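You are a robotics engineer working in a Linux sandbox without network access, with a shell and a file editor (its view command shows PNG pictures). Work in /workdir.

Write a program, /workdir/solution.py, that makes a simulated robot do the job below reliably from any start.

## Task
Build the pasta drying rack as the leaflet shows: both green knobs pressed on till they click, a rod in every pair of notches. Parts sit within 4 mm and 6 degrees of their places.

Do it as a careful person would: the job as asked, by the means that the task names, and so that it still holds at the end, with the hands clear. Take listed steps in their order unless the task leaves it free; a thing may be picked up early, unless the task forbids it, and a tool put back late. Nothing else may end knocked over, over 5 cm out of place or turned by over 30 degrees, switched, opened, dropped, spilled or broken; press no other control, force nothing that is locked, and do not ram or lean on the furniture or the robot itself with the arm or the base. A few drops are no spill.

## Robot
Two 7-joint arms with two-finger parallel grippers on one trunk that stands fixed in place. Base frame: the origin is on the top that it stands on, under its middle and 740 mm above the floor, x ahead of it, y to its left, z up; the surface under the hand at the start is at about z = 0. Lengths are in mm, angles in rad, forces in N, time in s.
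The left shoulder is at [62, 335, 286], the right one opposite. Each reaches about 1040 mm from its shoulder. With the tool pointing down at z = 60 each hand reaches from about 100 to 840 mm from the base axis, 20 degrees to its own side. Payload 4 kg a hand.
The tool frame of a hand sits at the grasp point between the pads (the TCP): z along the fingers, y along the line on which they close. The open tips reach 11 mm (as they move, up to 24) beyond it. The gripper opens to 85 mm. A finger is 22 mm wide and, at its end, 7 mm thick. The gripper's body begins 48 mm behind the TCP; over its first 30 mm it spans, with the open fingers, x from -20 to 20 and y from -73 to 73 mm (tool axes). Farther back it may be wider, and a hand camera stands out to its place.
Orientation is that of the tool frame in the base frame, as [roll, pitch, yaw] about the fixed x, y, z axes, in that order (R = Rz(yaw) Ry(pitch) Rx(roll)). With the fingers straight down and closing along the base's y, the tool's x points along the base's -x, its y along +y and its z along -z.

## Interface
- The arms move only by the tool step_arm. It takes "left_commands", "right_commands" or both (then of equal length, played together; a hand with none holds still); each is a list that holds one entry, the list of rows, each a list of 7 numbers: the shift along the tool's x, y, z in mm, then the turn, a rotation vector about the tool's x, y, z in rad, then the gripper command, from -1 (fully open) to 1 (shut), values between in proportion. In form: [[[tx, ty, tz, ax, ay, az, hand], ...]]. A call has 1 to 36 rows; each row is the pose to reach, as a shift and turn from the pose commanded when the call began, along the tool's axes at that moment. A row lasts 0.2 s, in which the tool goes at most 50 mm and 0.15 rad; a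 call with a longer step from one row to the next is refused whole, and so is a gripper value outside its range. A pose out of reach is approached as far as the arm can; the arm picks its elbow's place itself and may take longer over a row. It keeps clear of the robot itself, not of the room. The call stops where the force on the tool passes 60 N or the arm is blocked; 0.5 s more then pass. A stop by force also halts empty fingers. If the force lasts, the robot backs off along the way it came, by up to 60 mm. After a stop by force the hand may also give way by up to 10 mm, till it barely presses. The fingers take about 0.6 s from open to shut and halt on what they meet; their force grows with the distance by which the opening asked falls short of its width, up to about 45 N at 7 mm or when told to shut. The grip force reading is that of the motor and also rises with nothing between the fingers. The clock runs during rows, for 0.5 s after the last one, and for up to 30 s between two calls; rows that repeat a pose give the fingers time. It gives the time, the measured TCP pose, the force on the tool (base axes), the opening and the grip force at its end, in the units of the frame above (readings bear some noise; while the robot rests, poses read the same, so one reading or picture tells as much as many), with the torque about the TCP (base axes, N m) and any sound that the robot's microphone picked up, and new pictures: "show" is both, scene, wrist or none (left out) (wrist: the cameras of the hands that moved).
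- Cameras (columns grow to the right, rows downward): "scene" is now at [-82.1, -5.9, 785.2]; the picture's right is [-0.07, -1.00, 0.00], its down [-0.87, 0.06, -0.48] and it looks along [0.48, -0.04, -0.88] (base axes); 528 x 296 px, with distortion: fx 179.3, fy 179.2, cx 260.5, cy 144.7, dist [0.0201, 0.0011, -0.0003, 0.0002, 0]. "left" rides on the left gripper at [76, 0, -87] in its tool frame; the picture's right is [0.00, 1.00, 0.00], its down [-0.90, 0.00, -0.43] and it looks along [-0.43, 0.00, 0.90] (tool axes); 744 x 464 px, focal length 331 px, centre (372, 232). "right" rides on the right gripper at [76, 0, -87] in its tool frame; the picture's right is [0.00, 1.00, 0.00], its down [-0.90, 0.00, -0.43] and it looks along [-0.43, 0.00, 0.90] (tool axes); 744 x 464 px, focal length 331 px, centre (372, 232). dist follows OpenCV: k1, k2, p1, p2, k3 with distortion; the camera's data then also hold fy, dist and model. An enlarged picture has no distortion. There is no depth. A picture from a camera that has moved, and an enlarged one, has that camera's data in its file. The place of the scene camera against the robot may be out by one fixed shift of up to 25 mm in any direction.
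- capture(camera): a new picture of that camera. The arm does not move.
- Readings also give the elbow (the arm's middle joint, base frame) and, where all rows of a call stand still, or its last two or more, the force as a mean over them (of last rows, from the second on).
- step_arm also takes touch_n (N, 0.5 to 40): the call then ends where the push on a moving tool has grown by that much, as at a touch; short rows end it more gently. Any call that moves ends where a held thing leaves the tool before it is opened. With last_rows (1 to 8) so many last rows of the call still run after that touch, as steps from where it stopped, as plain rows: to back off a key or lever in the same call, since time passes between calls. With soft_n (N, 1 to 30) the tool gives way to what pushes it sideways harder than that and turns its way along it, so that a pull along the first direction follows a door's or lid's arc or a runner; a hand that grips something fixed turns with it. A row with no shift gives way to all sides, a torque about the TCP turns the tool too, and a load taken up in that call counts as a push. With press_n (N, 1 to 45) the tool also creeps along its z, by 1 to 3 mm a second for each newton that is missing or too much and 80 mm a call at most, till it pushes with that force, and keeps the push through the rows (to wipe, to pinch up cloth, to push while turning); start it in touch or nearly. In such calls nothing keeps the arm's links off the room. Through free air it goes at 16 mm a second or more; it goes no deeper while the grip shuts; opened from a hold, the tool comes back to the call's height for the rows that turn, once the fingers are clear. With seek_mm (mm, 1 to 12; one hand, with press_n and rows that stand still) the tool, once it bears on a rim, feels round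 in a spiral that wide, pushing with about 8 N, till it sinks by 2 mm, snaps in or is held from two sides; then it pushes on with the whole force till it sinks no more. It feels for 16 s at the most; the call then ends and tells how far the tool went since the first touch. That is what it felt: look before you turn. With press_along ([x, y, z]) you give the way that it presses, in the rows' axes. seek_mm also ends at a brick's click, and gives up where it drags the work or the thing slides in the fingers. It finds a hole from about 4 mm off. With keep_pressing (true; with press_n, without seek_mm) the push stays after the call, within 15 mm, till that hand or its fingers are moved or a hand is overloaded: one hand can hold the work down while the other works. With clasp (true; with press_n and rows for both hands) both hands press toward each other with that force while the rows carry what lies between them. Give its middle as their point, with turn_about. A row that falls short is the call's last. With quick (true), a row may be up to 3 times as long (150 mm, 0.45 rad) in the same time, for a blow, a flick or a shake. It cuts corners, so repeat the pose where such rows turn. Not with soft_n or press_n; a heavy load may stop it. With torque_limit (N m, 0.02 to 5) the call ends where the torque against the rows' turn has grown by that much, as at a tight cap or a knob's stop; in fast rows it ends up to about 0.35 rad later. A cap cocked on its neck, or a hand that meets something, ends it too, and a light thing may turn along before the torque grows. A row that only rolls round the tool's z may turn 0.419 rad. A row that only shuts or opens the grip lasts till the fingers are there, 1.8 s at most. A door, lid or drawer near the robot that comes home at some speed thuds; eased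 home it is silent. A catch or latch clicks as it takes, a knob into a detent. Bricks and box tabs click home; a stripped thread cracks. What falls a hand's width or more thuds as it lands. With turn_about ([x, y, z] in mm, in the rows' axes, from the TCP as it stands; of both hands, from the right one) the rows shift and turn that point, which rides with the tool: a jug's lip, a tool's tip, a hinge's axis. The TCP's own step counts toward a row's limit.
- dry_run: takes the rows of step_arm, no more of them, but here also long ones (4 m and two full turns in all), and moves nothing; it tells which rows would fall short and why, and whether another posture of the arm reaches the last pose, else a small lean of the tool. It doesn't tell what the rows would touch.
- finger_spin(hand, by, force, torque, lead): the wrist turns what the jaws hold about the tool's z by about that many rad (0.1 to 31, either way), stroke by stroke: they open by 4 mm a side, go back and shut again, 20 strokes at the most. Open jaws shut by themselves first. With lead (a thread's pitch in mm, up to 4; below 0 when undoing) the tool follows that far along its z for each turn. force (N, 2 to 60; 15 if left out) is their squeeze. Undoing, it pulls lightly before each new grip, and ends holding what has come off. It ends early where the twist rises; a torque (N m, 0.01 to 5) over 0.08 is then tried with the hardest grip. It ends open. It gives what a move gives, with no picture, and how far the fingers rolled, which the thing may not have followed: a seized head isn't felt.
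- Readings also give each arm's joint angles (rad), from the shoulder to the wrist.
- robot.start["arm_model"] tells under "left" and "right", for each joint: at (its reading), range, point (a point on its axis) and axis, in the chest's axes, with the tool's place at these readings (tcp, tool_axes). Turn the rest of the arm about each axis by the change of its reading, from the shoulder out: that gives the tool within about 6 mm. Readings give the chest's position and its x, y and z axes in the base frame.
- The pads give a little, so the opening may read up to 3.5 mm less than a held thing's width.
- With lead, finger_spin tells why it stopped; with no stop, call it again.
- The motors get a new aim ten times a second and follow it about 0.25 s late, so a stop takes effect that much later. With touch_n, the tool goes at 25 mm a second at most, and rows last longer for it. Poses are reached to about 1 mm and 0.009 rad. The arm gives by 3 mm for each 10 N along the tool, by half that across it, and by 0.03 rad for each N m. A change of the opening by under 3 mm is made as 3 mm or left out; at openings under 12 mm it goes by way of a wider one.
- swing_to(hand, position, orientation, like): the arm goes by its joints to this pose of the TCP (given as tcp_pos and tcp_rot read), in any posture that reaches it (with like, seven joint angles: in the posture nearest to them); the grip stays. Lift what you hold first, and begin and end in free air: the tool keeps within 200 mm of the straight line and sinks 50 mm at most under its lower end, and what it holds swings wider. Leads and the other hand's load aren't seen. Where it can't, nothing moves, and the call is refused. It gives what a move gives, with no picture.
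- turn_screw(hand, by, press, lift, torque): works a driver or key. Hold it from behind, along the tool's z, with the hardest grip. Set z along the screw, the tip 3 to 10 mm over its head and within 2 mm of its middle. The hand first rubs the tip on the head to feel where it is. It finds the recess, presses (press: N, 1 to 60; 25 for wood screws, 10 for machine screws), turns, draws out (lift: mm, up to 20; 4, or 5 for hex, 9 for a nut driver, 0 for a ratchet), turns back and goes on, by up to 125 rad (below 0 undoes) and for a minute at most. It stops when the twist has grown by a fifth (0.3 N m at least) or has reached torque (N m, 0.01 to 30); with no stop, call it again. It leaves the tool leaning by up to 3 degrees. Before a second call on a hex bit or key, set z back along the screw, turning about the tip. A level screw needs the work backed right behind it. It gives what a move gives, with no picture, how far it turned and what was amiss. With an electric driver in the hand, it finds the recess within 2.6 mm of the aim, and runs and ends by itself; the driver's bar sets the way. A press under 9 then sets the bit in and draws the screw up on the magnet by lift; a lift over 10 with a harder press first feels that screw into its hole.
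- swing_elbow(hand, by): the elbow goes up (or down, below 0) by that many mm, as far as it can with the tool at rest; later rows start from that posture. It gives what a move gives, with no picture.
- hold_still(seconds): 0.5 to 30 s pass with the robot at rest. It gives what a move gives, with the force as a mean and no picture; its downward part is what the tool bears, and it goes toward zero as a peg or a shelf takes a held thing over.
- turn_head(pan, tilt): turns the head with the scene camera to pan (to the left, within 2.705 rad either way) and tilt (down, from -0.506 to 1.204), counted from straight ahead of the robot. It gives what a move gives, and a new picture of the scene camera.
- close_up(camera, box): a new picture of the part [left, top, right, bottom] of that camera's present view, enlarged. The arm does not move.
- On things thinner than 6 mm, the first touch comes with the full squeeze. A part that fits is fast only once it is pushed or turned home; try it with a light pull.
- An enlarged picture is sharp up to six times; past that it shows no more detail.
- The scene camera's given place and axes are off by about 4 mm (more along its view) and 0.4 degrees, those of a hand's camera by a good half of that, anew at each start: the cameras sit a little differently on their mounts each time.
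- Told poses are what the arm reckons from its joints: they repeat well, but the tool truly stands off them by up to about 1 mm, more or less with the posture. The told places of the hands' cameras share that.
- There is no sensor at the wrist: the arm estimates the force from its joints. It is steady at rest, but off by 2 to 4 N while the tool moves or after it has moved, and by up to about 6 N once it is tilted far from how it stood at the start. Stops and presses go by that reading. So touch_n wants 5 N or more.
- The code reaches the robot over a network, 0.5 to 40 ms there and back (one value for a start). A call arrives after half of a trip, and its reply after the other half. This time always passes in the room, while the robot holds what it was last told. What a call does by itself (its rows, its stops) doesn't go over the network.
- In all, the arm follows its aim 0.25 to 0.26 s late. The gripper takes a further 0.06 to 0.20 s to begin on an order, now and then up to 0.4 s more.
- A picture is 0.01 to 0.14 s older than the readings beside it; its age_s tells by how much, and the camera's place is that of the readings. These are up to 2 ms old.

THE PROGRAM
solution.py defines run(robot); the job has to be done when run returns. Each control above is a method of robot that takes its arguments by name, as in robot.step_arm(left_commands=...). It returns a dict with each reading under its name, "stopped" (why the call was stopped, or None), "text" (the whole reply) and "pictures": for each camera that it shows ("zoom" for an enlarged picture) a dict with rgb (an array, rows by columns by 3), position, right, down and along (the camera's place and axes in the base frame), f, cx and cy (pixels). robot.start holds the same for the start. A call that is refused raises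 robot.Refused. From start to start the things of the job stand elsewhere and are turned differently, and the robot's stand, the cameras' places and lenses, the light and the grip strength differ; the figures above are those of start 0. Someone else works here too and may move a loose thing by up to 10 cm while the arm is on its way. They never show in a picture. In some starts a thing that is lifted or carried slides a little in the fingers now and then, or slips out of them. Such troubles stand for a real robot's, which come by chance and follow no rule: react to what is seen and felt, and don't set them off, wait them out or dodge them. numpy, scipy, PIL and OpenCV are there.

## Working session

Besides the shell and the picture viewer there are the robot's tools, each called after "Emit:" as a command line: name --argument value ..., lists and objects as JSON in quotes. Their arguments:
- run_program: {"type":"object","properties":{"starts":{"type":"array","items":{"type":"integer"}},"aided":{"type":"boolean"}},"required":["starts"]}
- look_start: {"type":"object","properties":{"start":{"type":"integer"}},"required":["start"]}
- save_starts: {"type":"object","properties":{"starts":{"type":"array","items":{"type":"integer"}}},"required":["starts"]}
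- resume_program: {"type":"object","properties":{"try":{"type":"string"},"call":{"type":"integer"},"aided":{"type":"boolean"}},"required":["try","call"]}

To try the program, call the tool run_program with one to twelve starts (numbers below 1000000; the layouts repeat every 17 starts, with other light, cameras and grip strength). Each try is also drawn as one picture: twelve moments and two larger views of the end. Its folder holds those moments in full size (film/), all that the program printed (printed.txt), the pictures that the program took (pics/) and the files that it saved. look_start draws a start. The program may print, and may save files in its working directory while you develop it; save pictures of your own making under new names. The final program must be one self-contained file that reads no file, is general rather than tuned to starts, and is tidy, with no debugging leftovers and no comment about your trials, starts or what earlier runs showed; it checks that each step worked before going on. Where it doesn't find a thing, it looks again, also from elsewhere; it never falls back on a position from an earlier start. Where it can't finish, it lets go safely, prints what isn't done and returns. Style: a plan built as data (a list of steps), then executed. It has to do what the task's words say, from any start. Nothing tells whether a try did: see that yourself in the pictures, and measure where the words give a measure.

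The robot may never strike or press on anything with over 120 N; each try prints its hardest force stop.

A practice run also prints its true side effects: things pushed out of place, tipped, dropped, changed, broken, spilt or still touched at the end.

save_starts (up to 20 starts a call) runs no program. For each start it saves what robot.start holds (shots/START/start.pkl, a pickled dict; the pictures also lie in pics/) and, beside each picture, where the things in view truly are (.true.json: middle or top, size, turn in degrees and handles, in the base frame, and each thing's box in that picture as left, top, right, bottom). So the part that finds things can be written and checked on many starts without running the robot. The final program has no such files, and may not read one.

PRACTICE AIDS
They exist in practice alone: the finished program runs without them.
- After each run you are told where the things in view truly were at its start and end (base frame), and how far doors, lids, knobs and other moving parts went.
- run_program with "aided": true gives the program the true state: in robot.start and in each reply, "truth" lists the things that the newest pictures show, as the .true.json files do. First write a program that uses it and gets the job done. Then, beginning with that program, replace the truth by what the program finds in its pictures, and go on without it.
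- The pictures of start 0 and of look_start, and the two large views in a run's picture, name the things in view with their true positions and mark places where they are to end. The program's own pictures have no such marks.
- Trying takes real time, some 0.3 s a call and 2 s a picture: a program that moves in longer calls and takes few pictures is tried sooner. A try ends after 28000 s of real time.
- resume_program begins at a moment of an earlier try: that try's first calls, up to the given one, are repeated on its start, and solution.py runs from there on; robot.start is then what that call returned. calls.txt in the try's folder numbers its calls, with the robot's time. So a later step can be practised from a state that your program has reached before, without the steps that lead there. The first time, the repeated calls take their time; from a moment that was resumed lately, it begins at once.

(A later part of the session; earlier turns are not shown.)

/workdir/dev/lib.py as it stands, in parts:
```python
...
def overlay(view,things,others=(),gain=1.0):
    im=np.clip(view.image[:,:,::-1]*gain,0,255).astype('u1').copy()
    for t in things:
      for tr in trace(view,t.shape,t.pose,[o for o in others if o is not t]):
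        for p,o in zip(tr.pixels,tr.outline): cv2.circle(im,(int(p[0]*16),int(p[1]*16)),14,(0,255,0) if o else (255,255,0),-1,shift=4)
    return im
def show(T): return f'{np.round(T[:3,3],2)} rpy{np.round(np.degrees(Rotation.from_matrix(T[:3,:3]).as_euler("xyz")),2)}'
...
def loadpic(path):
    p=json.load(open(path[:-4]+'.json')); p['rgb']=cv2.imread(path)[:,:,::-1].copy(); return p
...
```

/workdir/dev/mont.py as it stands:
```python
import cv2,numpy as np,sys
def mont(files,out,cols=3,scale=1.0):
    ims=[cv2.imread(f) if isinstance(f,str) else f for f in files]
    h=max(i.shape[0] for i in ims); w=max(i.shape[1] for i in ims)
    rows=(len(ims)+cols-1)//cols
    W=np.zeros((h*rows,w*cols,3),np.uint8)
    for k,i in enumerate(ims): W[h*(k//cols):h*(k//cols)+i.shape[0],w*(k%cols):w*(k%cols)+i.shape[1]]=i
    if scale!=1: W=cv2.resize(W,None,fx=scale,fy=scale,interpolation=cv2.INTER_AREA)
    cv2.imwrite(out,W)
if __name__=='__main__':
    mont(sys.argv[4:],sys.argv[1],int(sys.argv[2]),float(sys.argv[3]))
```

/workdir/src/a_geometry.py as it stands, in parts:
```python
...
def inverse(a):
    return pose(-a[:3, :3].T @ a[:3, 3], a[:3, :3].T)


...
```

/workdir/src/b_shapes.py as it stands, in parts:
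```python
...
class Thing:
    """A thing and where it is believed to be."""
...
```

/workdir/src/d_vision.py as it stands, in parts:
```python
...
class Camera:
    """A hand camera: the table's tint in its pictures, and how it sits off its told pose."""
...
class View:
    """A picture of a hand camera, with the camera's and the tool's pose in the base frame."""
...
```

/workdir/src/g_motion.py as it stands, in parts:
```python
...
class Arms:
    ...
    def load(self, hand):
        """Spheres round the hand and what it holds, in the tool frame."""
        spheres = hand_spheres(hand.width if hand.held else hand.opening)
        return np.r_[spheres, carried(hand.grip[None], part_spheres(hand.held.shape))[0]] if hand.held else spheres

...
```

```bash
cd /workdir && cat > dev/lg.sh <<'EOF'
#!/bin/bash
# lg.sh run from to : log lines between robot times
awk -v a=${2:-0} -v b=${3:-99999} '{t=substr($0,2,6)+0; if(t>=a&&t<=b) print}' /workdir/runs/$1/log.txt | grep -v " sight \| again \|fit leaflet\|] things" | sed -e 's/ \+/ /g' -e 's/\[ /[/g' -e 's/ \]/]/g' -e 's/stopped in row . (\(left\|right\) hand): the force on the tool changed by as much as was asked.*/touch/' -e 's/spread \[[^]]*\]//' | cut -c1-${4:-230}
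EOF
chmod +x dev/lg.sh; dev/lg.sh 018_start0 0 830
```

```text
[54.4] fit base [306.9 -72.1 -0.] rpy[-0. 0. 94.9] sup 0.92 fill 0.80 ev 6421 len 5827 
[106.8] route left [[320.0, -80.0, 190.0], [328.0, 167.0, 317.0], [130.0, 670.0, 400.0]]
[136.7] cameras [[-0.2, -1.3, -2.5, -2.8, 1.8, 3.0], [-1.3, 0.2, 3.4, -0.9, 2.4, -1.1]] [306.5 -71.9 0.] rpy[-0. 0. 94.9] [0.95, 0.93, 0.93, 0.93, 0.94, 0.94, 0.91, 0.93]
[136.7] STEP post 1 cpu 40
[136.7] choice left cost 0.1 thing [443. 310. 134.] grasp (0, 192) lean 0.0 tool [442.6 310. 216.7] rpy[-179.9 -0. -83.9] setdown False q [0.07 0.07 0. 1.74 0. 1.33 1.39]
[156.2] fit examine post [442.8 310.1 7.3] rpy[0. -0.1 5.2] sup 0.98 fill 0.82 ev 657 len 462 #1 moved [-0.1 0.1 -1.8] rpy[0. 0. -0.9] 
[168.4] fit held post [289.4 -164.2 97.5] rpy[0.1 0. 94.9] sup 1.00 fill 0.97 ev 500 len 422 #2 moved [-0.3 0.5 0.5] rpy[0.2 0. -0.]  grip [0.4 0.5 207.5] rpy[-179.8 -0. -180.]
[171.1] fit held post [315.2 -176.6 67.3] rpy[0.1 0. 94.8] sup 0.99 fill 0.96 ev 516 len 448 #3 moved [-0.1 -0. -0.] rpy[-0. 0. -0.]  grip [0.5 0.5 207.5] rpy[-179.8 -0. -179.9]
[171.1] fit mate base [306.5 -72. 0.] rpy[0. 0.1 94.9] sup 0.95 fill 0.76 ev 2359 len 2186 #4 moved [-0.1 0. -0.] rpy[0. 0.1 0.1] 
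[178.6] insert post 1 short -0.2 rel [-0.1 0.3 -0.2] rpy[0.1 -0.1 -0.2] F [-0.7 3.5 6.8]
[183.7] fit placed post 1 [315.2 -176.8 20.8] rpy[-0. 0.2 94.8] sup 0.99 fill 0.84 ev 297 len 232 #5 moved [-0.2 0.4 -1.3] rpy[-0. 0.2 -0.1] 
[183.7] STEP post 2 cpu 43
[183.7] choice left cost 0.1 thing [436. 384. 134.] grasp (0, 192) lean 0.0 tool [435.7 384.3 216.9] rpy[180. -0.2 5.3] setdown False q [-0.01 0.17 0. 1.62 -0. 1.35 -0.08]
[190.8] fit examine post [436.4 384.6 7.7] rpy[0. -0.1 5.] sup 0.97 fill 0.70 ev 667 len 458 #6 moved [-0. 0.3 -1.6] rpy[0. 0.1 -0.3] 
[202.2] fit held post [271.3 45.7 97.5] rpy[-0.2 -0.3 94.8] sup 0.99 fill 0.88 ev 494 len 413 #7 moved [0.5 -0.7 0.2] rpy[-0.1 -0.3 0.]  grip [-0.8 -0.7 207.3] rpy[179.9 0.3 180.]
[204.8] fit held post [296.3 31.6 67.5] rpy[0.1 0.2 94.8] sup 0.99 fill 0.88 ev 522 len 437 #8 moved [-0. -0. -0.] rpy[0. 0. 0.]  grip [-0.8 -0.7 207.4] rpy[179.9 0.3 179.9]
[204.8] fit mate base [306.8 -72. 0.2] rpy[-0. 0.1 94.8] sup 0.96 fill 0.67 ev 2688 len 2468 #9 moved [0. -0.3 0.2] rpy[-0. -0. -0.1] 
[212.4] insert post 2 short -0.0 rel [0.3 -0.7 -0.] rpy[0.1 -0.1 -0.1] F [1.1 3.4 7.6]
[217.5] fit placed post 2 [298. 33.6 21.4] rpy[-0.1 -0.2 95.] sup 0.97 fill 0.86 ev 309 len 229 #10 moved [0.9 -0.2 -0.7] rpy[-0.1 -0.2 0.1] 
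[217.5] STEP arm 1 cpu 46
[217.5] choice right cost 0.7 thing [290. 276. 22.] grasp (57, 13) lean 0 tool [295.5 219.1 37.] rpy[-180. -0.1 95.1] setdown False q [1.09 0.88 0. 1.02 -0. 1.24 0.57]
[223.5] route right [[131.0, -671.0, 399.0], [345.0, 223.0, 192.0], [345.0, 223.0, 142.0]]
[236.9] fit examine arm [289.9 276. 7.9] rpy[0. 0.1 95.2] sup 0.93 fill 0.76 ev 1253 len 702 #11 moved [0.2 0.5 -0.7] rpy[0. 0.1 0.1] 
[244.3] route right [[294.0, 219.0, 76.0], [190.0, 42.0, 340.0], [255.0, -146.0, 334.0]]
[249.8] fit held arm [311.2 -141.8 305.] rpy[0.1 -0.2 -175.1] sup 1.00 fill 0.98 ev 713 len 366 #12 moved [-0. 0.5 -0.5] rpy[0. -0.1 -0.3]  grip [57. 0.5 28.9] rpy[-180. 0.1 -179.7]
[252.8] fit held arm [316.8 -208.2 282.7] rpy[-0.1 0.1 -175.] sup 0.98 fill 0.98 ev 706 len 371 #13 moved [-0. -0.1 0.] rpy[0. 0. 0.]  grip [57.1 0.4 28.9] rpy[-180. 0.1 -179.8]
[252.8] fit mate post [315.1 -176.8 21.5] rpy[0.1 -0. 95.] sup 0.97 fill 0.59 ev 1475 len 757 #14 moved [-0. 0.1 0.7] rpy[0.1 -0.2 0.1] 
[259.1] reply right [258. -181.2 251.] rpy[180. -0.2 5.1] w 22.1 F [0.4 0.9 2.1] ["touch
[259.1] insert arm 1 short 0.9 rel [0.3 -0.4 0.9] rpy[0. 0.1 0.] F [0.4 0.9 2.1]
[263.7] fit placed arm 1 [314.7 -176.2 221.7] rpy[-0. -0.4 -175.1] sup 1.00 fill 0.97 ev 629 len 369 #15 moved [0.6 -0.7 0.2] rpy[-0. -0.4 0.1] 
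[263.7] STEP arm 2 cpu 51
[263.7] choice right cost 0.7 thing [204. 275. 21.] grasp (57, 13) lean 0 tool [229. 223.8 36.6] rpy[-180. 0.2 116.1] setdown False q [1.21 0.86 0. 1.06 0. 1.22 0.81]
[263.7] route right [[258.0, -182.0, 336.0], [194.0, -45.0, 344.0], [274.0, 246.0, 142.0]]
[272.9] fit examine arm [203.8 275.2 8.] rpy[0. 0.2 116.1] sup 0.97 fill 0.78 ev 1319 len 705 #16 moved [0.4 -0.1 0.1] rpy[0. -0. -0.] 
[281.3] route right [[227.0, 224.0, 76.0], [341.0, 88.0, 350.0], [358.0, 3.0, 335.0]]
[287.1] fit held arm [301. -2. 305.7] rpy[0.2 -0. 4.6] sup 0.97 fill 0.92 ev 672 len 359 #17 moved [-0.1 0.3 -0.3] rpy[0. -0.1 -0.2]  grip [57.5 0.3 29.4] rpy[-180. 0.1 -179.8]
[290.7] fit held arm [295.1 64.2 283.8] rpy[0.1 0.1 5.1] sup 0.98 fill 0.91 ev 701 len 376 #18 moved [-0. 0. 0.1] rpy[0. 0. 0.]  grip [57.5 0.3 29.3] rpy[-180. 0.1 -179.8]
[290.7] fit mate post [298. 32.9 21.6] rpy[-0.1 0.1 94.8] sup 1.00 fill 0.75 ev 1484 len 742 #19 moved [-0.7 -0. 0.2] rpy[-0. 0.2 -0.2] 
[297.2] insert arm 2 short 0.4 rel [0.4 -0.2 0.4] rpy[0.1 0.5 0.2] F [0.1 0.2 6.4]
[302.2] fit placed arm 2 [297.4 32.9 222.2] rpy[0.2 0.1 -174.9] sup 1.00 fill 0.81 ev 590 len 366 #20 moved [0.2 0.3 0.6] rpy[0.2 0.1 0.3] 
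[302.2] STEP tie bar cpu 54
[302.2] choice left cost 0.5 thing [347. 281. 15.] grasp (-30, 6) lean 0.0 tool [350. 251.1 35.6] rpy[-180. 0.2 -84.8] setdown False q [0.22 0.33 0. 2.07 0.01 0.74 1.26]
[316.9] fit examine bar [347.1 281. 7.5] rpy[-0. -0.3 95.] sup 1.00 fill 0.88 ev 1028 len 808 #21 moved [-0.2 0.2 -1.5] rpy[-0. -0.1 -0.2] 
[323.7] route left [[350.0, 252.0, 74.0], [286.0, 191.0, 327.0], [321.0, 90.0, 329.0]]
[329.0] fit held bar [318.1 120. 301.9] rpy[-0.1 0.5 95.3] sup 1.00 fill 0.94 ev 483 len 409 #22 moved [-0.1 -0.1 -0.4] rpy[-0. 0.6 0.2]  grip [-29.6 -0.1 26.7] rpy[180. -0.6 179.8]
[329.0] route left [[321.0, 91.0, 328.0], [295.0, -0.0, 350.0], [281.0, -104.0, 310.0]]
[332.9] fit held bar [277.3 -72.8 283.4] rpy[-0.3 -0.1 94.7] sup 1.00 fill 0.99 ev 485 len 408 #23 moved [0. -0. 0.1] rpy[-0. -0.1 -0.1]  grip [-29.6 -0.1 26.6] rpy[180. -0.5 179.9]
[332.9] fit mate post [315.2 -177.4 23.2] rpy[-0.1 0.1 94.8] sup 0.99 fill 0.84 ev 378 len 226 #24 moved [-0.6 -0.1 1.6] rpy[-0.2 0.1 -0.1] 
[332.9] fit mate post [298.1 32.8 22.2] rpy[-0.1 -0. 94.9] sup 0.96 fill 0.25 ev 320 len 207 #25 moved [-0.1 -0. 0.6] rpy[0. -0.1 0.1] 
[332.9] TROUBLE Trouble("the post isn't where it was") ['carry_out:1811', 'insert:1729', 'measure_mates:1701']
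[391.5] STEP tie bar cpu 68
[405.3] fit held bar [318.7 117.8 299.4] rpy[-0.1 4.5 94.5] sup 1.00 fill 0.95 ev 485 len 413 #26 moved [-0.6 -0.1 -4.3] rpy[-0. 4.5 -0.2]  grip [-28.9 -0.3 30.9] rpy[179.9 -4.9 -179.9]
[405.3] route left [[321.0, 89.0, 330.0], [293.0, 27.0, 376.0], [281.0, -106.0, 313.0]]
[410.4] fit held bar [278.1 -74.8 284.9] rpy[-0.1 0.1 94.8] sup 0.99 fill 0.99 ev 506 len 435 #27 moved [-0. 0. -0.1] rpy[0. 0. -0.]  grip [-28.9 -0.3 31.] rpy[180. -5. -179.9]
[410.4] fit mate post [315. -176.6 23.] rpy[-0. -0.1 95.] sup 0.98 fill 0.86 ev 443 len 315 #28 moved [0.5 0.1 -0.2] rpy[0.1 -0.1 0.1] 
[410.4] fit mate post [298. 32.8 22.3] rpy[-0.1 -0. 94.9] sup 0.95 fill 0.39 ev 299 len 214 #29 moved [-0.4 -0.1 0.4] rpy[0. -0. 0.1] 
[418.6] insert tie bar short -1.3 rel [-0.7 0.2 -1.3] rpy[-0.1 0.1 -0.1] F [0.6 1.6 6.7]
[423.7] fit placed tie bar [305.9 -73.3 248.4] rpy[0. -0.4 94.7] sup 0.97 fill 0.93 ev 471 len 472 #30 moved [-1.1 0.5 -0.2] rpy[0. -0.4 0.] 
[423.7] STEP knob 1 cpu 70
[423.7] choice left cost 0.8 thing [498. 186. 21.] grasp (0, 20) lean 0.0 tool [498.1 186.4 38.6] rpy[-180. -0. -59.7] setdown False q [0.24 0.6 -0. 1.58 -0. 0.96 0.8]
[423.7] route left [[310.0, -111.0, 359.0], [452.0, 38.0, 342.0], [541.0, 212.0, 144.0]]
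[431.8] fit examine knob [497.7 186.5 6.5] rpy[0. 0. -6.1] sup 0.98 fill 0.85 ev 324 len 350 #31 moved [-0.5 0.1 -1.8] rpy[0. 0. -6.4] 
[440.8] route left [[497.0, 186.0, 77.0], [550.0, 96.0, 180.0], [310.0, -117.0, 340.0]]
[446.5] fit held knob [309.8 -117.5 308.4] rpy[0. 0.2 95.1] sup 0.93 fill 0.79 ev 114 len 133 #32 moved [0.8 -0. -0.7] rpy[0.1 0.3 -0.]  grip [-0.7 -0. 31.1] rpy[-179.9 -0.3 -180.]
[448.6] fit held knob [315.2 -178.6 301.3] rpy[0.5 -3.4 95.2] sup 0.99 fill 0.80 ev 171 len 174 #33 moved [-0.8 0. 1.8] rpy[0.5 -3.5 0.]  grip [0.1 -0. 29.3] rpy[-179.4 3.2 180.]
[448.6] fit mate post [315.1 -176.4 22.1] rpy[-0. -0.2 95.2] sup 0.91 fill 0.97 ev 329 len 279 #34 moved [0.2 -0.2 -0.9] rpy[-0. -0.1 0.3] 
[453.0] reply left [314.4 -175.3 299.] rpy[-179.4 -2.9 -85.] w 24.8 F [1.1 1.5 0.4] ["touch
[453.0] insert knob 1 short 9.1 rel [0.4 0.2 9.1] rpy[-0. -0.4 0.1] F [1.1 1.5 0.4]
[455.9] fit held knob [310. -117.5 308.5] rpy[0.2 -0. 95.2] sup 0.99 fill 0.81 ev 131 len 133 #35 moved [-0. 0. 0.1] rpy[0.2 -0.2 0.]  grip [0.1 0. 29.2] rpy[-179.2 3.4 180.]
[458.1] fit held knob [315.2 -177. 299.5] rpy[0.1 0.2 94.8] sup 0.99 fill 0.81 ev 164 len 169 #36 moved [-0. 0. 0.1] rpy[0.2 0. 0.]  grip [0.2 0.1 29.1] rpy[-179.1 3.4 180.]
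[458.1] fit mate post [315.4 -176.3 22.3] rpy[-0. -0.2 95.2] sup 0.96 fill 0.95 ev 378 len 274 #37 moved [0.1 -0.3 0.1] rpy[-0. -0. -0.] 
[461.6] insert knob 1 short 0.5 rel [-0.4 -0.6 0.5] rpy[-0.1 0.5 0.] F [-0.1 3. 7.]
[463.7] reply left [315.5 -176.3 288.9] rpy[-178.8 -4.4 -85.2] w 24.8 F [-0.1 2.8 17.5] ['heard: snap']
[466.9] TROUBLE Trouble('a move fell short') ['carry_out:1815', 'let_go:1757', 'move:979']
[596.4] STEP knob 1 cpu 116
[596.4] choice right cost 2.1 thing [315. -177. 274.] grasp (0, 20) lean 0.0 tool [315.1 -177.2 290.9] rpy[-180. -0. 87.7] setdown False q [0.64 -0.14 0. 1.7 0. 1.58 0.89]
[633.2] fit examine knob [315.6 -177.2 259.1] rpy[-0. 0. -6.3] sup 0.99 fill 1.00 ev 258 len 263 #38 moved [0.5 0.1 -1.5] rpy[-0. -0. -3.9] 
[643.9] fit held knob [320.2 -237.2 310.4] rpy[-0.1 -2.8 -84.8] sup 1.00 fill 0.93 ev 131 len 131 #39 moved [-0. 0.1 1.6] rpy[-0.2 -2.7 0.]  grip [0.3 0.1 29.] rpy[179.8 2.7 180.]
[646.1] fit held knob [314.8 -177.2 299.7] rpy[-0.2 -0.3 -85.] sup 0.99 fill 0.91 ev 167 len 169 #40 moved [0.1 -0. 0.] rpy[-0.1 -0.5 -0.]  grip [0.2 0.1 28.9] rpy[179.7 3.2 180.]
[646.1] fit mate post [315.5 -176.3 22.2] rpy[-0. -0.6 95.2] sup 0.03 fill 0.00 ev -213 len 164 #41 moved [-0. -0. 0.] rpy[0. -0.4 -0.] 
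[646.1] TROUBLE Trouble("the post isn't where it was") ['carry_out:1811', 'insert:1729', 'measure_mates:1701']
[788.1] STEP post 1 cpu 227
[820.5] reply right [462.9 -656.9 247.7] rpy[-180. -4.6 -88.8] w 24.4 F [-0.3 -1.6 4.] ['heard: pop', 'stopped in row 10 (right hand): the force on the tool passed its limit at 82 N (the readings are from after the stop); the comm
[820.5] TROUBLE Trouble('a move was stopped') ['carry_out:1802', 'set_down:1769', 'travel:1219']
[825.4] reply right [462.8 -655.5 305.7] rpy[-179.9 -4.6 -88.6] w 24.4 F [-0.1 -1.4 -0.8] ['heard: thud, thud, thud']
```

```bash
cd /workdir && dev/lg.sh 018_start2 0 300; echo; dev/lg.sh 018_start5 280 520
```

```text
[0.0] route left [[450.0, 97.0, 293.0], [482.0, 213.0, 342.0], [130.0, 670.0, 400.0]]
[51.8] fit base [323.3 21.5 0.1] rpy[0. 0. 97.] sup 0.93 fill 0.81 ev 6846 len 6009 
[103.7] route left [[333.0, 11.0, 190.0], [286.0, 405.0, 353.0], [130.0, 670.0, 400.0]]
[136.0] cameras [[3.2, -2.2, 6.8, 0.2, 5.0, -0.5], [1.7, -1.3, -1.2, -2.4, 4.5, 1.2]] [323. 21.2 0.1] rpy[0. -0. 97.] [0.9, 0.66, 0.65, 0.95, 0.92, 0.97, 0.94, 0.98]
[136.0] STEP post 1 cpu 43
[136.0] choice left cost 0.1 thing [448. 358. 135.] grasp (0, 192) lean 0.0 tool [447.8 358.5 217.8] rpy[-179.9 -0.1 -89.8] setdown False q [-0.07 0.31 0. 1.43 -0. 1.4 1.64]
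[157.2] fit examine post [448.4 357.8 8.8] rpy[-0. 0. -0.3] sup 0.94 fill 0.86 ev 646 len 452 #1 moved [-0. -0.5 -1.5] rpy[0.1 0.2 -0.5] 
[168.6] fit held post [347.5 -55.5 96.2] rpy[0.4 -0.2 7.2] sup 1.00 fill 0.98 ev 518 len 438 #2 moved [0.3 0.1 -0.6] rpy[0.2 -0.3 0.2]  grip [-0.2 0.1 208.3] rpy[-179.8 0.3 179.8]
[171.2] TROUBLE Trouble('the part has slipped out') ['carry_out:1811', 'insert:1727', 'measure_grip:1678', 'check_hold:1674']
[179.0] reply left [499.5 264.2 349.5] rpy[176.9 4.8 -101.4] w 0.0 F [-1.3 -0.6 1.4] ['heard: thud', 'stopped in row 11 (left hand): the held thing left the tool; the commanded pose is now the measured one']
[179.0] TROUBLE Trouble('a move was stopped') ['recover:1830', 'survey:1425', 'tour:1409', 'park:1229', 'travel:1219']
[235.2] STEP post 1 cpu 81
[235.2] choice left cost 0.5 thing [448. 433. 133.] grasp (0, 192) lean 0.0 tool [448. 433.4 215.7] rpy[-179.8 -0.1 -90.] setdown False q [-0.24 0.34 0. 1.4 -0. 1.4 1.81]
[272.3] fit examine post [448.4 432.8 8.6] rpy[-0. 0.1 -0.2] sup 0.99 fill 0.85 ev 689 len 458 #3 moved [-0.2 -0.3 0.4] rpy[0.1 0.2 -0.1] 
[279.5] route left [[449.0, 433.0, 256.0], [434.0, 122.0, 327.0], [347.0, -56.0, 305.0]]
[285.4] fit held post [347.6 -56.3 96.8] rpy[-0.2 -0.3 7.2] sup 1.00 fill 0.94 ev 532 len 431 #4 moved [0.3 -0.6 -0.5] rpy[-0. -0.3 0.1]  grip [-0.9 -0.6 208.1] rpy[180. 0.3 179.9]
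[288.0] fit held post [334.9 -82.1 67.] rpy[0. 0.2 7.1] sup 0.99 fill 0.96 ev 542 len 451 #5 moved [-0. 0. -0.] rpy[0. 0. 0.]  grip [-0.8 -0.6 208.2] rpy[180. 0.3 179.8]
[288.0] fit mate base [323.4 21.4 0.4] rpy[0. -0.1 97.1] sup 0.97 fill 0.81 ev 3652 len 3075 #6 moved [-0.1 -0.2 0.2] rpy[0. -0.1 0.1] 
[292.7] insert post 1 short -0.3 rel [0.3 -0.4 -0.3] rpy[-0.1 -0.1 0.] F [-1.4 2.4 6.3]
[297.9] fit placed post 1 [336.1 -82.8 21.7] rpy[-0. -0.2 97.1] sup 1.00 fill 0.89 ev 332 len 226 #7 moved [0.1 0.3 -0.5] rpy[-0. -0.2 -0.] 
[297.9] STEP post 2 cpu 84
[297.9] TROUBLE Trouble('no post can be taken') ['carry_out:1805', 'take:1640', 'choose:1613']

[282.7] fit held arm [371.4 78.9 305.4] rpy[0.1 -0.1 -55.9] sup 0.99 fill 0.96 ev 675 len 344 #17 moved [0.4 0.5 -0.2] rpy[0. -0.1 -0.]  grip [56.9 0.5 28.3] rpy[-180. 0.1 -180.]
[285.7] fit held arm [425.3 116.5 282.3] rpy[0.1 1.1 -55.9] sup 0.96 fill 0.98 ev 379 len 355 #18 moved [-0.5 -0. 0.1] rpy[0. 1.1 0.]  grip [57.4 0.5 28.2] rpy[-180. -1. 180.]
[285.7] fit mate post [401.8 97.6 23.7] rpy[-0.2 0. 34.5] sup 0.97 fill 0.56 ev 1407 len 737 #19 moved [1.2 -0.8 3.4] rpy[0.1 0.1 0.] 
[291.8] insert arm 2 short -0.8 rel [0.1 0.1 -0.8] rpy[-0. 0.3 -0.] F [0.4 -1.4 3.8]
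[296.1] fit placed arm 2 [402.5 97.4 222.1] rpy[-0.1 0.6 124.2] sup 0.98 fill 0.96 ev 545 len 368 #20 moved [-1.3 -0.4 -1.6] rpy[-0.1 0.6 0.2] 
[296.1] STEP tie bar cpu 50
[296.1] choice left cost 0.4 thing [400. 348. 15.] grasp (-30, 6) lean 0.0 tool [395.2 378. 35.4] rpy[-180. 0.7 98.6] setdown False q [-0.16 0.22 0. 2.25 -0.02 0.67 -1.54]
[309.9] fit examine bar [400.3 348.2 7.9] rpy[-0. 0. 98.5] sup 0.99 fill 0.98 ev 984 len 783 #21 moved [0.1 -0.6 -1.2] rpy[-0. -0.7 -0.] 
[316.8] route left [[395.0, 378.0, 76.0], [361.0, 383.0, 322.0], [166.0, -26.0, 332.0]]
[324.4] fit held bar [141.8 -43. 303.1] rpy[-0.1 0.2 -146.] sup 1.00 fill 1.00 ev 467 len 397 #22 moved [0.3 0.3 -1.4] rpy[-0. 0.1 -0.]  grip [-30.9 0.3 28.7] rpy[180. -0.1 -180.]
[324.4] route left [[167.0, -26.0, 331.0], [268.0, 1.0, 361.0], [355.0, 34.0, 314.0]]
[328.9] fit held bar [330. 16.7 284.9] rpy[-0.1 0.3 -146.] sup 1.00 fill 1.00 ev 479 len 396 #23 moved [-0. -0. -0.3] rpy[-0. 0.1 0.]  grip [-30.9 0.3 29.1] rpy[180. -0.2 -180.]
[328.9] fit mate post [226.1 -19.8 23.4] rpy[-0.1 0.1 33.7] sup 0.93 fill 0.68 ev 332 len 220 #24 moved [-1.2 -0. -0.] rpy[-0. 0. -0.4] 
[328.9] fit mate post [399.9 96.6 24.2] rpy[0.1 0.2 37.2] sup 0.91 fill 0.80 ev 329 len 216 #25 moved [-2.2 0.2 0.5] rpy[0.2 0.2 2.7] 
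[333.2] insert tie bar short -3.3 rel [0.3 0.3 -3.3] rpy[-0.3 0.1 -0.] F [0.2 -0.2 -0.7]
[337.6] fit placed tie bar [313.2 38.9 247.1] rpy[-0. 0.9 33.6] sup 1.00 fill 0.99 ev 484 len 454 #26 moved [-0.1 0.2 -2.7] rpy[-0. 0.9 0.] 
[337.6] STEP knob 1 cpu 53
[337.6] choice left cost 0.8 thing [486. 223. 20.] grasp (0, 20) lean 0.0 tool [485.7 222.6 37.1] rpy[180. -0. 71.5] setdown False q [0.25 0.59 -0. 1.61 0. 0.95 -1.5]
[337.6] route left [[340.0, 56.0, 360.0], [418.0, 141.0, 359.0], [533.0, 207.0, 142.0]]
[345.6] fit examine knob [485.8 222.6 6.9] rpy[-0.1 0. -2.3] sup 0.99 fill 0.97 ev 336 len 346 #27 moved [0. -0. 0.1] rpy[-0.1 0. 1.2] 
[354.1] route left [[486.0, 223.0, 77.0], [459.0, 34.0, 342.0], [177.0, -52.0, 340.0]]
[361.1] fit held knob [176.9 -52.4 309.1] rpy[-0.3 -0.2 -145.7] sup 0.72 fill 0.62 ev 58 len 130 #28 moved [0.9 0.3 0.1] rpy[0. -0.2 0.]  grip [-1.3 0.3 29.7] rpy[-180. 0.2 180.]
[361.1] fit held knob [177.2 -52.2 309.] rpy[-0.3 1.2 -145.7] sup 0.74 fill 0.61 ev 65 len 132 #29 moved [0.6 0.3 0.] rpy[0. 1.2 -0.]  grip [-1. 0.3 29.8] rpy[-180. -1.2 -180.]
[364.1] fit held knob [226.5 -19.6 301.1] rpy[-0.2 -0.7 -145.8] sup 0.75 fill 0.64 ev 91 len 170 #30 moved [0.3 -0.1 -0.2] rpy[-0. -0.9 0.]  grip [-1.3 0.2 30.] rpy[-180. -0.3 180.]
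[364.1] fit held knob [225.3 -22.9 295.7] rpy[-0.1 6.1 -145.8] sup 0.81 fill 0.74 ev 119 len 178 #31 moved [3.1 2. -5.6] rpy[0.1 5.9 -0.]  grip [-4. 2.4 35.4] rpy[-179.9 -7.1 -180.]
[364.1] fit mate post [226. -19.8 22.9] rpy[-0.1 0.1 33.5] sup 0.93 fill 1.00 ev 249 len 197 #32 moved [-0.1 0. -0.4] rpy[0.1 -0. -0.1] 
[367.9] reply left [232.5 -13.2 298.6] rpy[-179.7 7.1 34.1] w 24.0 F [0.5 -1.1 1.5] ["touch
[367.9] insert knob 1 short 2.5 rel [-0.3 0.7 2.5] rpy[-0.2 0. 0.] F [0.5 -1.1 1.5]
[375.6] TROUBLE Trouble('a move fell short') ['carry_out:1813', 'move:979']
[432.9] STEP knob 1 cpu 68
[447.5] fit held knob [209.4 37.3 310.9] rpy[0.1 0.2 109.] sup 0.39 fill 0.52 ev -17 len 130 #33 moved [-0.6 -2.1 1.] rpy[0. -0.1 -0.1]  grip [-3.6 0.3 34.3] rpy[-179.9 -7. -179.9]
[447.5] fit held knob [209.8 35.9 327.7] rpy[0.2 -26. 109.] sup 0.84 fill 0.92 ev 70 len 107 #34 moved [-2.1 -2. 17.8] rpy[0. -26.3 -0.]  grip [-4.1 0.3 17.5] rpy[-179.9 19.2 -179.9]
[450.4] fit held knob [227.3 -19.3 302.8] rpy[0. -1.8 109.1] sup 0.87 fill 0.80 ev 113 len 153 #35 moved [0.3 -0.1 1.8] rpy[-0. -1.7 -0.]  grip [-3.7 0.2 15.8] rpy[-179.9 20.8 -179.9]
[450.4] fit mate post [226. -20. 23.3] rpy[-0. -0.1 34.4] sup 0.87 fill 0.94 ev 172 len 141 #36 moved [-0.5 -0.2 0.5] rpy[-0.2 -0.1 0.9] 
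[454.8] reply left [224.9 -19.2 286.6] rpy[-179.9 -20.8 -70.9] w 23.6 F [-0.3 -1. -0.8] ["touch
[454.8] insert knob 1 short 8.7 rel [-1.1 0.5 8.7] rpy[-0. -0.1 0.] F [-0.3 -1. -0.8]
[457.8] fit held knob [205.5 38.6 307.5] rpy[0.2 0.3 109.1] sup 0.87 fill 0.74 ev 90 len 118 #37 moved [0.4 0. -2.2] rpy[-0. 0. -0.]  grip [-4.9 0.2 17.7] rpy[-179.9 20.8 -179.9]
[460.1] fit held knob [225.6 -18.4 301.] rpy[-0. -0.1 109.1] sup 0.92 fill 0.80 ev 126 len 147 #38 moved [0.1 0. 0.1] rpy[0. -0.3 0.]  grip [-5. 0.3 17.6] rpy[-179.9 21.1 -179.9]
[460.1] fit mate post [225.6 -20.3 22.9] rpy[-0.1 0.1 34.3] sup 0.83 fill 0.27 ev 150 len 112 #39 moved [-0.5 -0. -0.4] rpy[-0. 0.2 -0.2] 
[460.1] TROUBLE Trouble("the post isn't where it was") ['carry_out:1811', 'insert:1729', 'measure_mates:1701']
[515.5] STEP knob 1 cpu 82
[515.5] TROUBLE Trouble('there is no place to set the part down') ['carry_out:1802', 'set_down:1768']
```

```bash
cd /workdir && awk '$0 ~ /./' runs/018_start2/calls.txt | cut -c1-200 | sed -n 1,5p; grep -n "" runs/018_start2/calls.txt | awk -F: '$1>=88 && $1<=112' | cut -c1-260; ls runs/018_start2/pics | grep png | sed -n 20,34p
```

```text
1 2.2 s step_arm
2 6.9 s step_arm
3 7.8 s step_arm
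4 11.2 s step_arm
5 12.2 s hold_still
88:88 176.2 s hold_still
89:89 179.0 s step_arm
90:90 180.0 s hold_still
91:91 182.9 s step_arm
92:92 183.9 s hold_still
93:93 188.5 s step_arm
94:94 193.2 s step_arm
95:95 194.2 s hold_still
96:96 194.3 s capture
97:97 199.2 s step_arm
98:98 200.2 s hold_still
99:99 200.3 s capture
100:100 202.6 s step_arm
101:101 203.6 s hold_still
102:102 203.7 s capture
103:103 206.8 s step_arm
104:104 207.8 s hold_still
105:105 207.8 s capture
106:106 210.0 s step_arm
107:107 211.0 s hold_still
108:108 211.0 s capture
109:109 214.0 s step_arm
110:110 216.9 s step_arm
111:111 217.9 s hold_still
112:112 217.9 s capture
073_right.png
077_right.png
084_left.png
087_left.png
096_left.png
097_zoom.png
098_zoom.png
102_left.png
103_zoom.png
104_zoom.png
117_right.png
120_right.png
124_right.png
127_right.png
130_right.png
```

```bash
cd /workdir && sed -n 66,90p runs/018_start2/calls.txt | tr '\n' ';'; cd runs/018_start2; python3 ../../dev/mont.py ../../pics/m.png 3 0.8 pics/096_left.png pics/097_zoom.png pics/098_zoom.png pics/102_left.png pics/103_zoom.png pics/104_zoom.png; cat pics/102_left.json | head -c 900
```

```text
66 154.4 s hold_still;67 154.4 s capture;68 156.1 s step_arm;69 157.2 s hold_still;70 157.2 s capture;71 158.4 s step_arm;72 159.5 s step_arm;73 161.7 s step_arm;74 163.2 s step_arm;75 164.4 s step_arm;76 167.5 s step_arm;77 168.6 s hold_still;78 168.6 s capture;79 168.6 s close_up;80 168.6 s close_up;81 170.1 s step_arm;82 171.2 s hold_still;83 171.2 s capture;84 171.2 s close_up;85 171.3 s close_up;86 172.3 s hold_still;87 175.2 s step_arm;88 176.2 s hold_still;89 179.0 s step_arm;90 180.0 s hold_still;{"position": [260.5, -91.5, 364.6], "right": [-0.1195, 0.9929, 0.0009], "down": [0.8951, 0.1073, 0.4328], "along": [0.4296, 0.0526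, -0.9015], "f": 330.8, "cx": 372.0, "cy": 232.0, "age_s": 0.083}
```

View /workdir/pics/m.png

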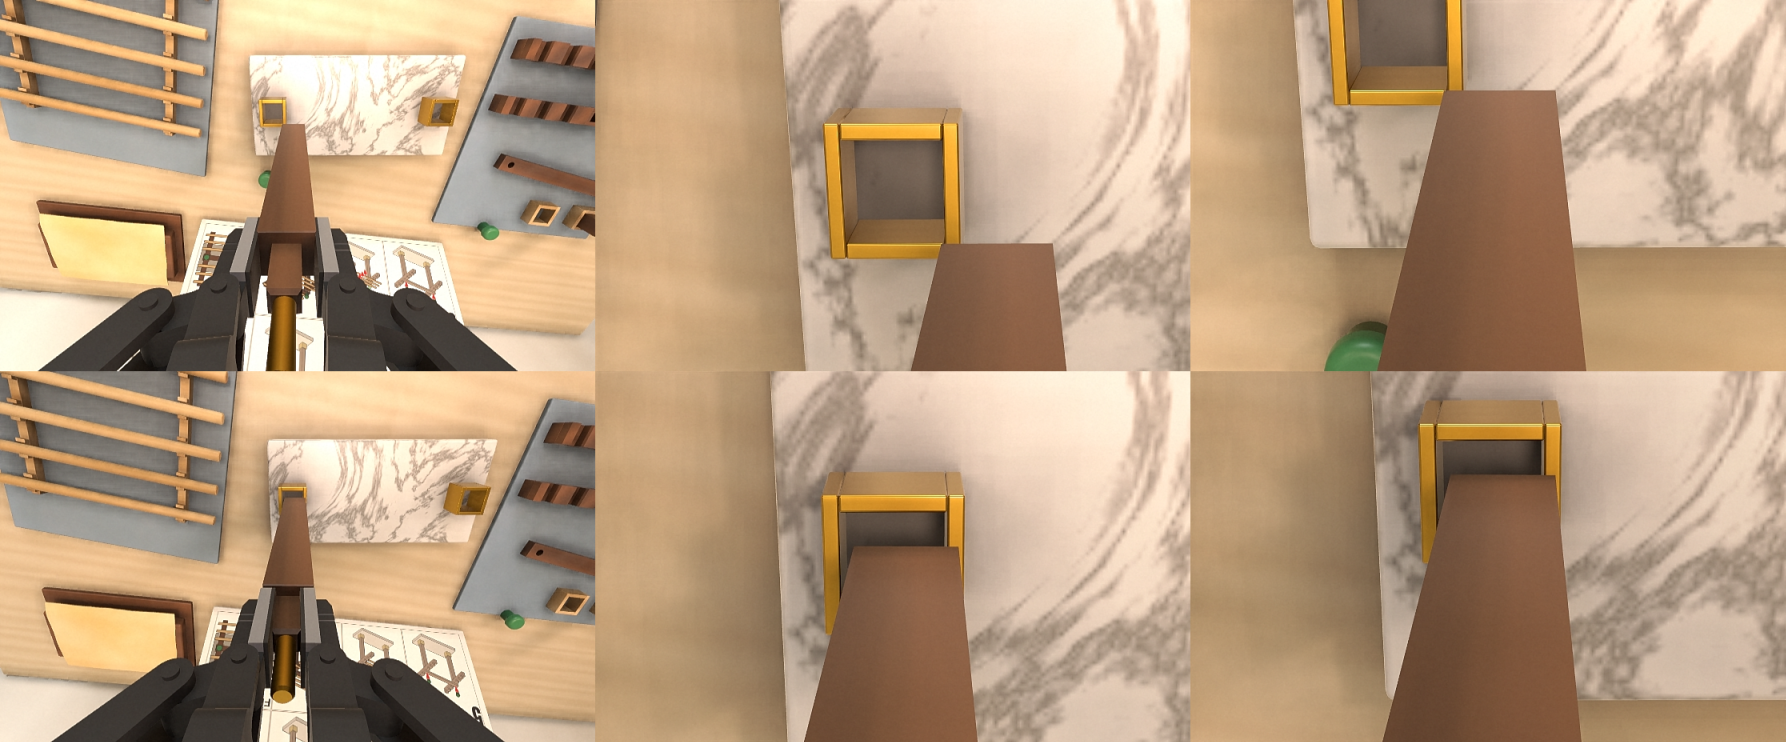

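```bash
cd /workdir/runs && python3 ../dev/mont.py ../pics/m.png 2 0.62 018_start5/o030.jpg 018_start5/o031.jpg 018_start0/o025.jpg 018_start5/o039.jpg; python3 -c "
import cv2;print(cv2.imread('/workdir/pics/m.png').shape)"; cat ../dev/mont.py
```

```text
(1726, 1845, 3)
import cv2,numpy as np,sys
def mont(files,out,cols=3,scale=1.0):
    ims=[cv2.imread(f) if isinstance(f,str) else f for f in files]
    h=max(i.shape[0] for i in ims); w=max(i.shape[1] for i in ims)
    rows=(len(ims)+cols-1)//cols
    W=np.zeros((h*rows,w*cols,3),np.uint8)
    for k,i in enumerate(ims): W[h*(k//cols):h*(k//cols)+i.shape[0],w*(k%cols):w*(k%cols)+i.shape[1]]=i
    if scale!=1: W=cv2.resize(W,None,fx=scale,fy=scale,interpolation=cv2.INTER_AREA)
    cv2.imwrite(out,W)
if __name__=='__main__':
    mont(sys.argv[4:],sys.argv[1],int(sys.argv[2]),float(sys.argv[3]))
```

View /workdir/pics/m.png

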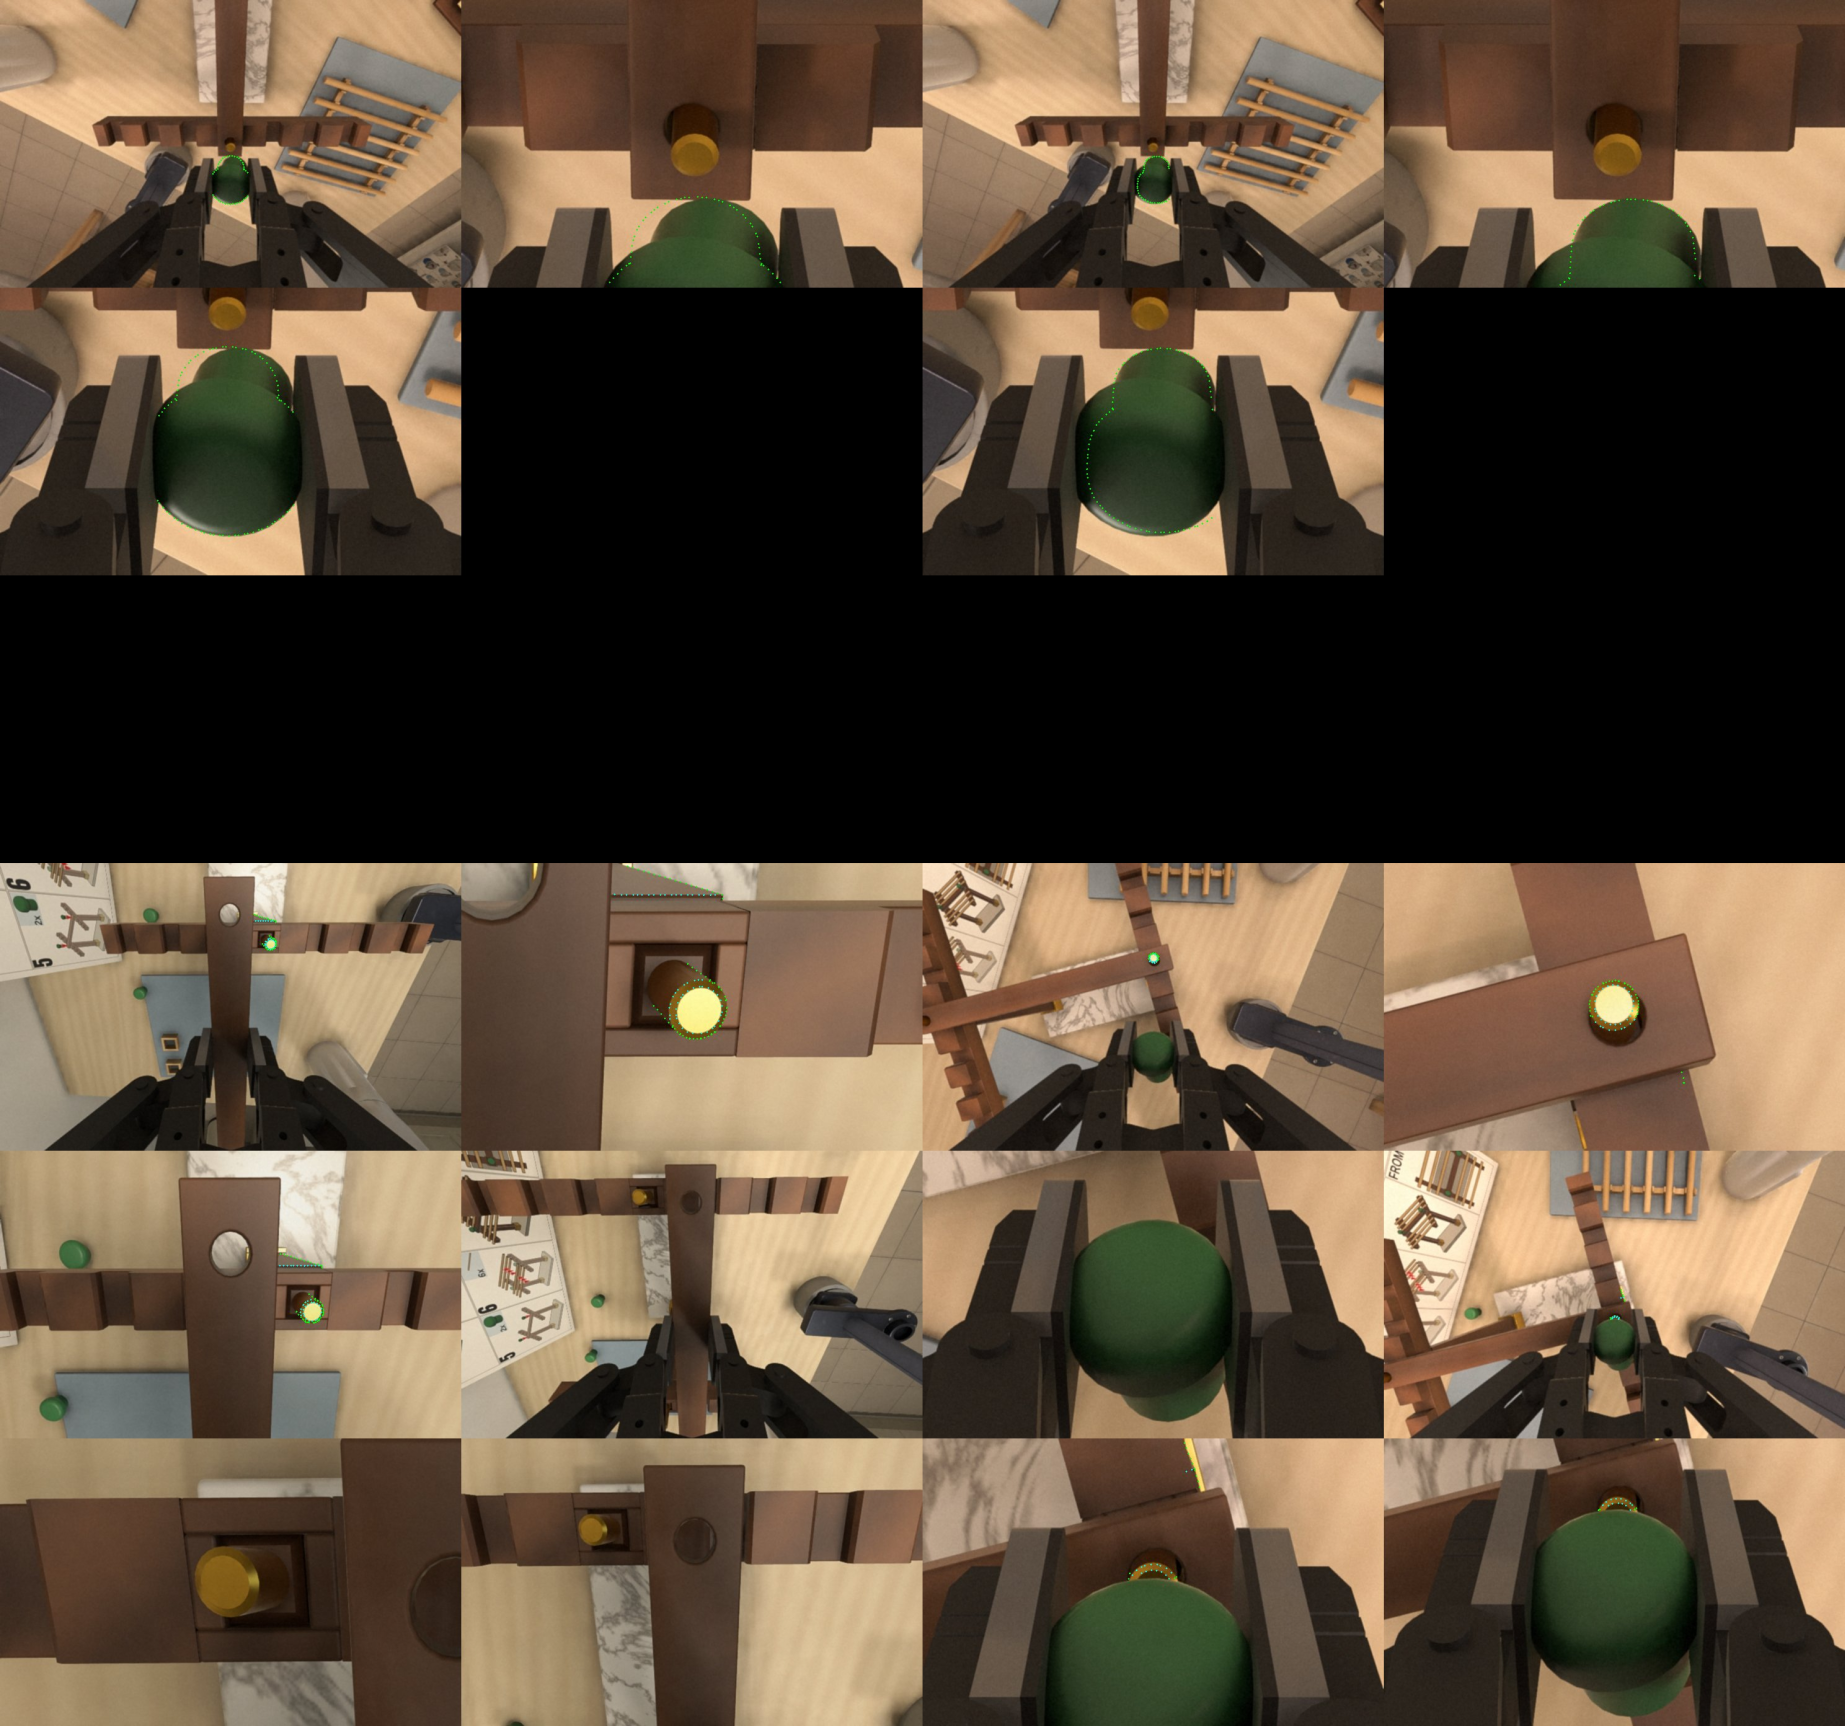

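```bash
cd /workdir && cat >> dev/lib.py <<'EOF'
def DEBUG(*a): pass
_PICS={}
def record(run,n):
    """name, kind, prior pose, fitted pose, views, others of a debug record."""
    d=f'/workdir/runs/{run}'
    if run not in _PICS: _PICS[run]=[(f[:-5]+'.png',json.load(open(f))) for f in sorted(glob.glob(d+'/pics/*.json')) if 'true' not in f]
    name,kind,p0,p1,slim,others=pickle.load(open(f'{d}/o{n:03d}.pkl','rb')); views=[]
    for s in slim:
        if 'file' in s: f=s['file']
        else: f=[f for f,j in _PICS[run] if np.allclose(j['position'],s['told'][:3,3],atol=0.01) and abs(j['f']-s['focal'])<0.01 and abs(j['cx']-0.5-s['centre'][0])<0.01 and abs(j['cy']-0.5-s['centre'][1])<0.01 and np.allclose(j['right'],s['told'][:3,0],atol=2e-4)][0]
        v=View(loadpic(f),s.get('width',24.5),Camera(*s['source'])); v.table=s['table']; v.load=[Thing(k,p) for k,p in s['load']]; v.file=f; views.append(v)
    return name,kind,p0,p1,views,[Thing(k,p) for k,p in others]
EOF
cat > dev/k1.py <<'EOF'
exec(open('/workdir/dev/lib.py').read())
ims=[]
for run,n in [('018_start0',32),('018_start1',39),('018_start1',43)]:
    name,kind,p0,p1,views,others=record(run,n)
    print(name,show(inverse(views[0].tool)@p0),show(inverse(views[0].tool)@p1),[v.focal for v in views])
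    v=views[-1]; ims+= [overlay(v,[Thing(kind,p)],gain=1.5)[20:450,200:540] for p in (p0,p1)]
mont(ims,'/workdir/pics/m.png',6,0.9)
EOF
python3 dev/k1.py
```

```text
held knob [ 0.11  0.   30.33] rpy[180.   0. 180.] [-0.69 -0.03 31.07] rpy[-179.88   -0.32 -179.98] [330.8, 1654.1, 1258.2]
held knob [ 0.19  0.   30.85] rpy[180.   0. 180.] [-0.34  0.37 30.29] rpy[-179.94    1.26 -179.99] [330.8, 1654.1, 1268.6]
held knob [-0.    0.   30.42] rpy[-180.    0. -180.] [-0.94  0.19 29.92] rpy[-179.95    2.11 -179.98] [330.8, 1654.1, 1263.4]
```

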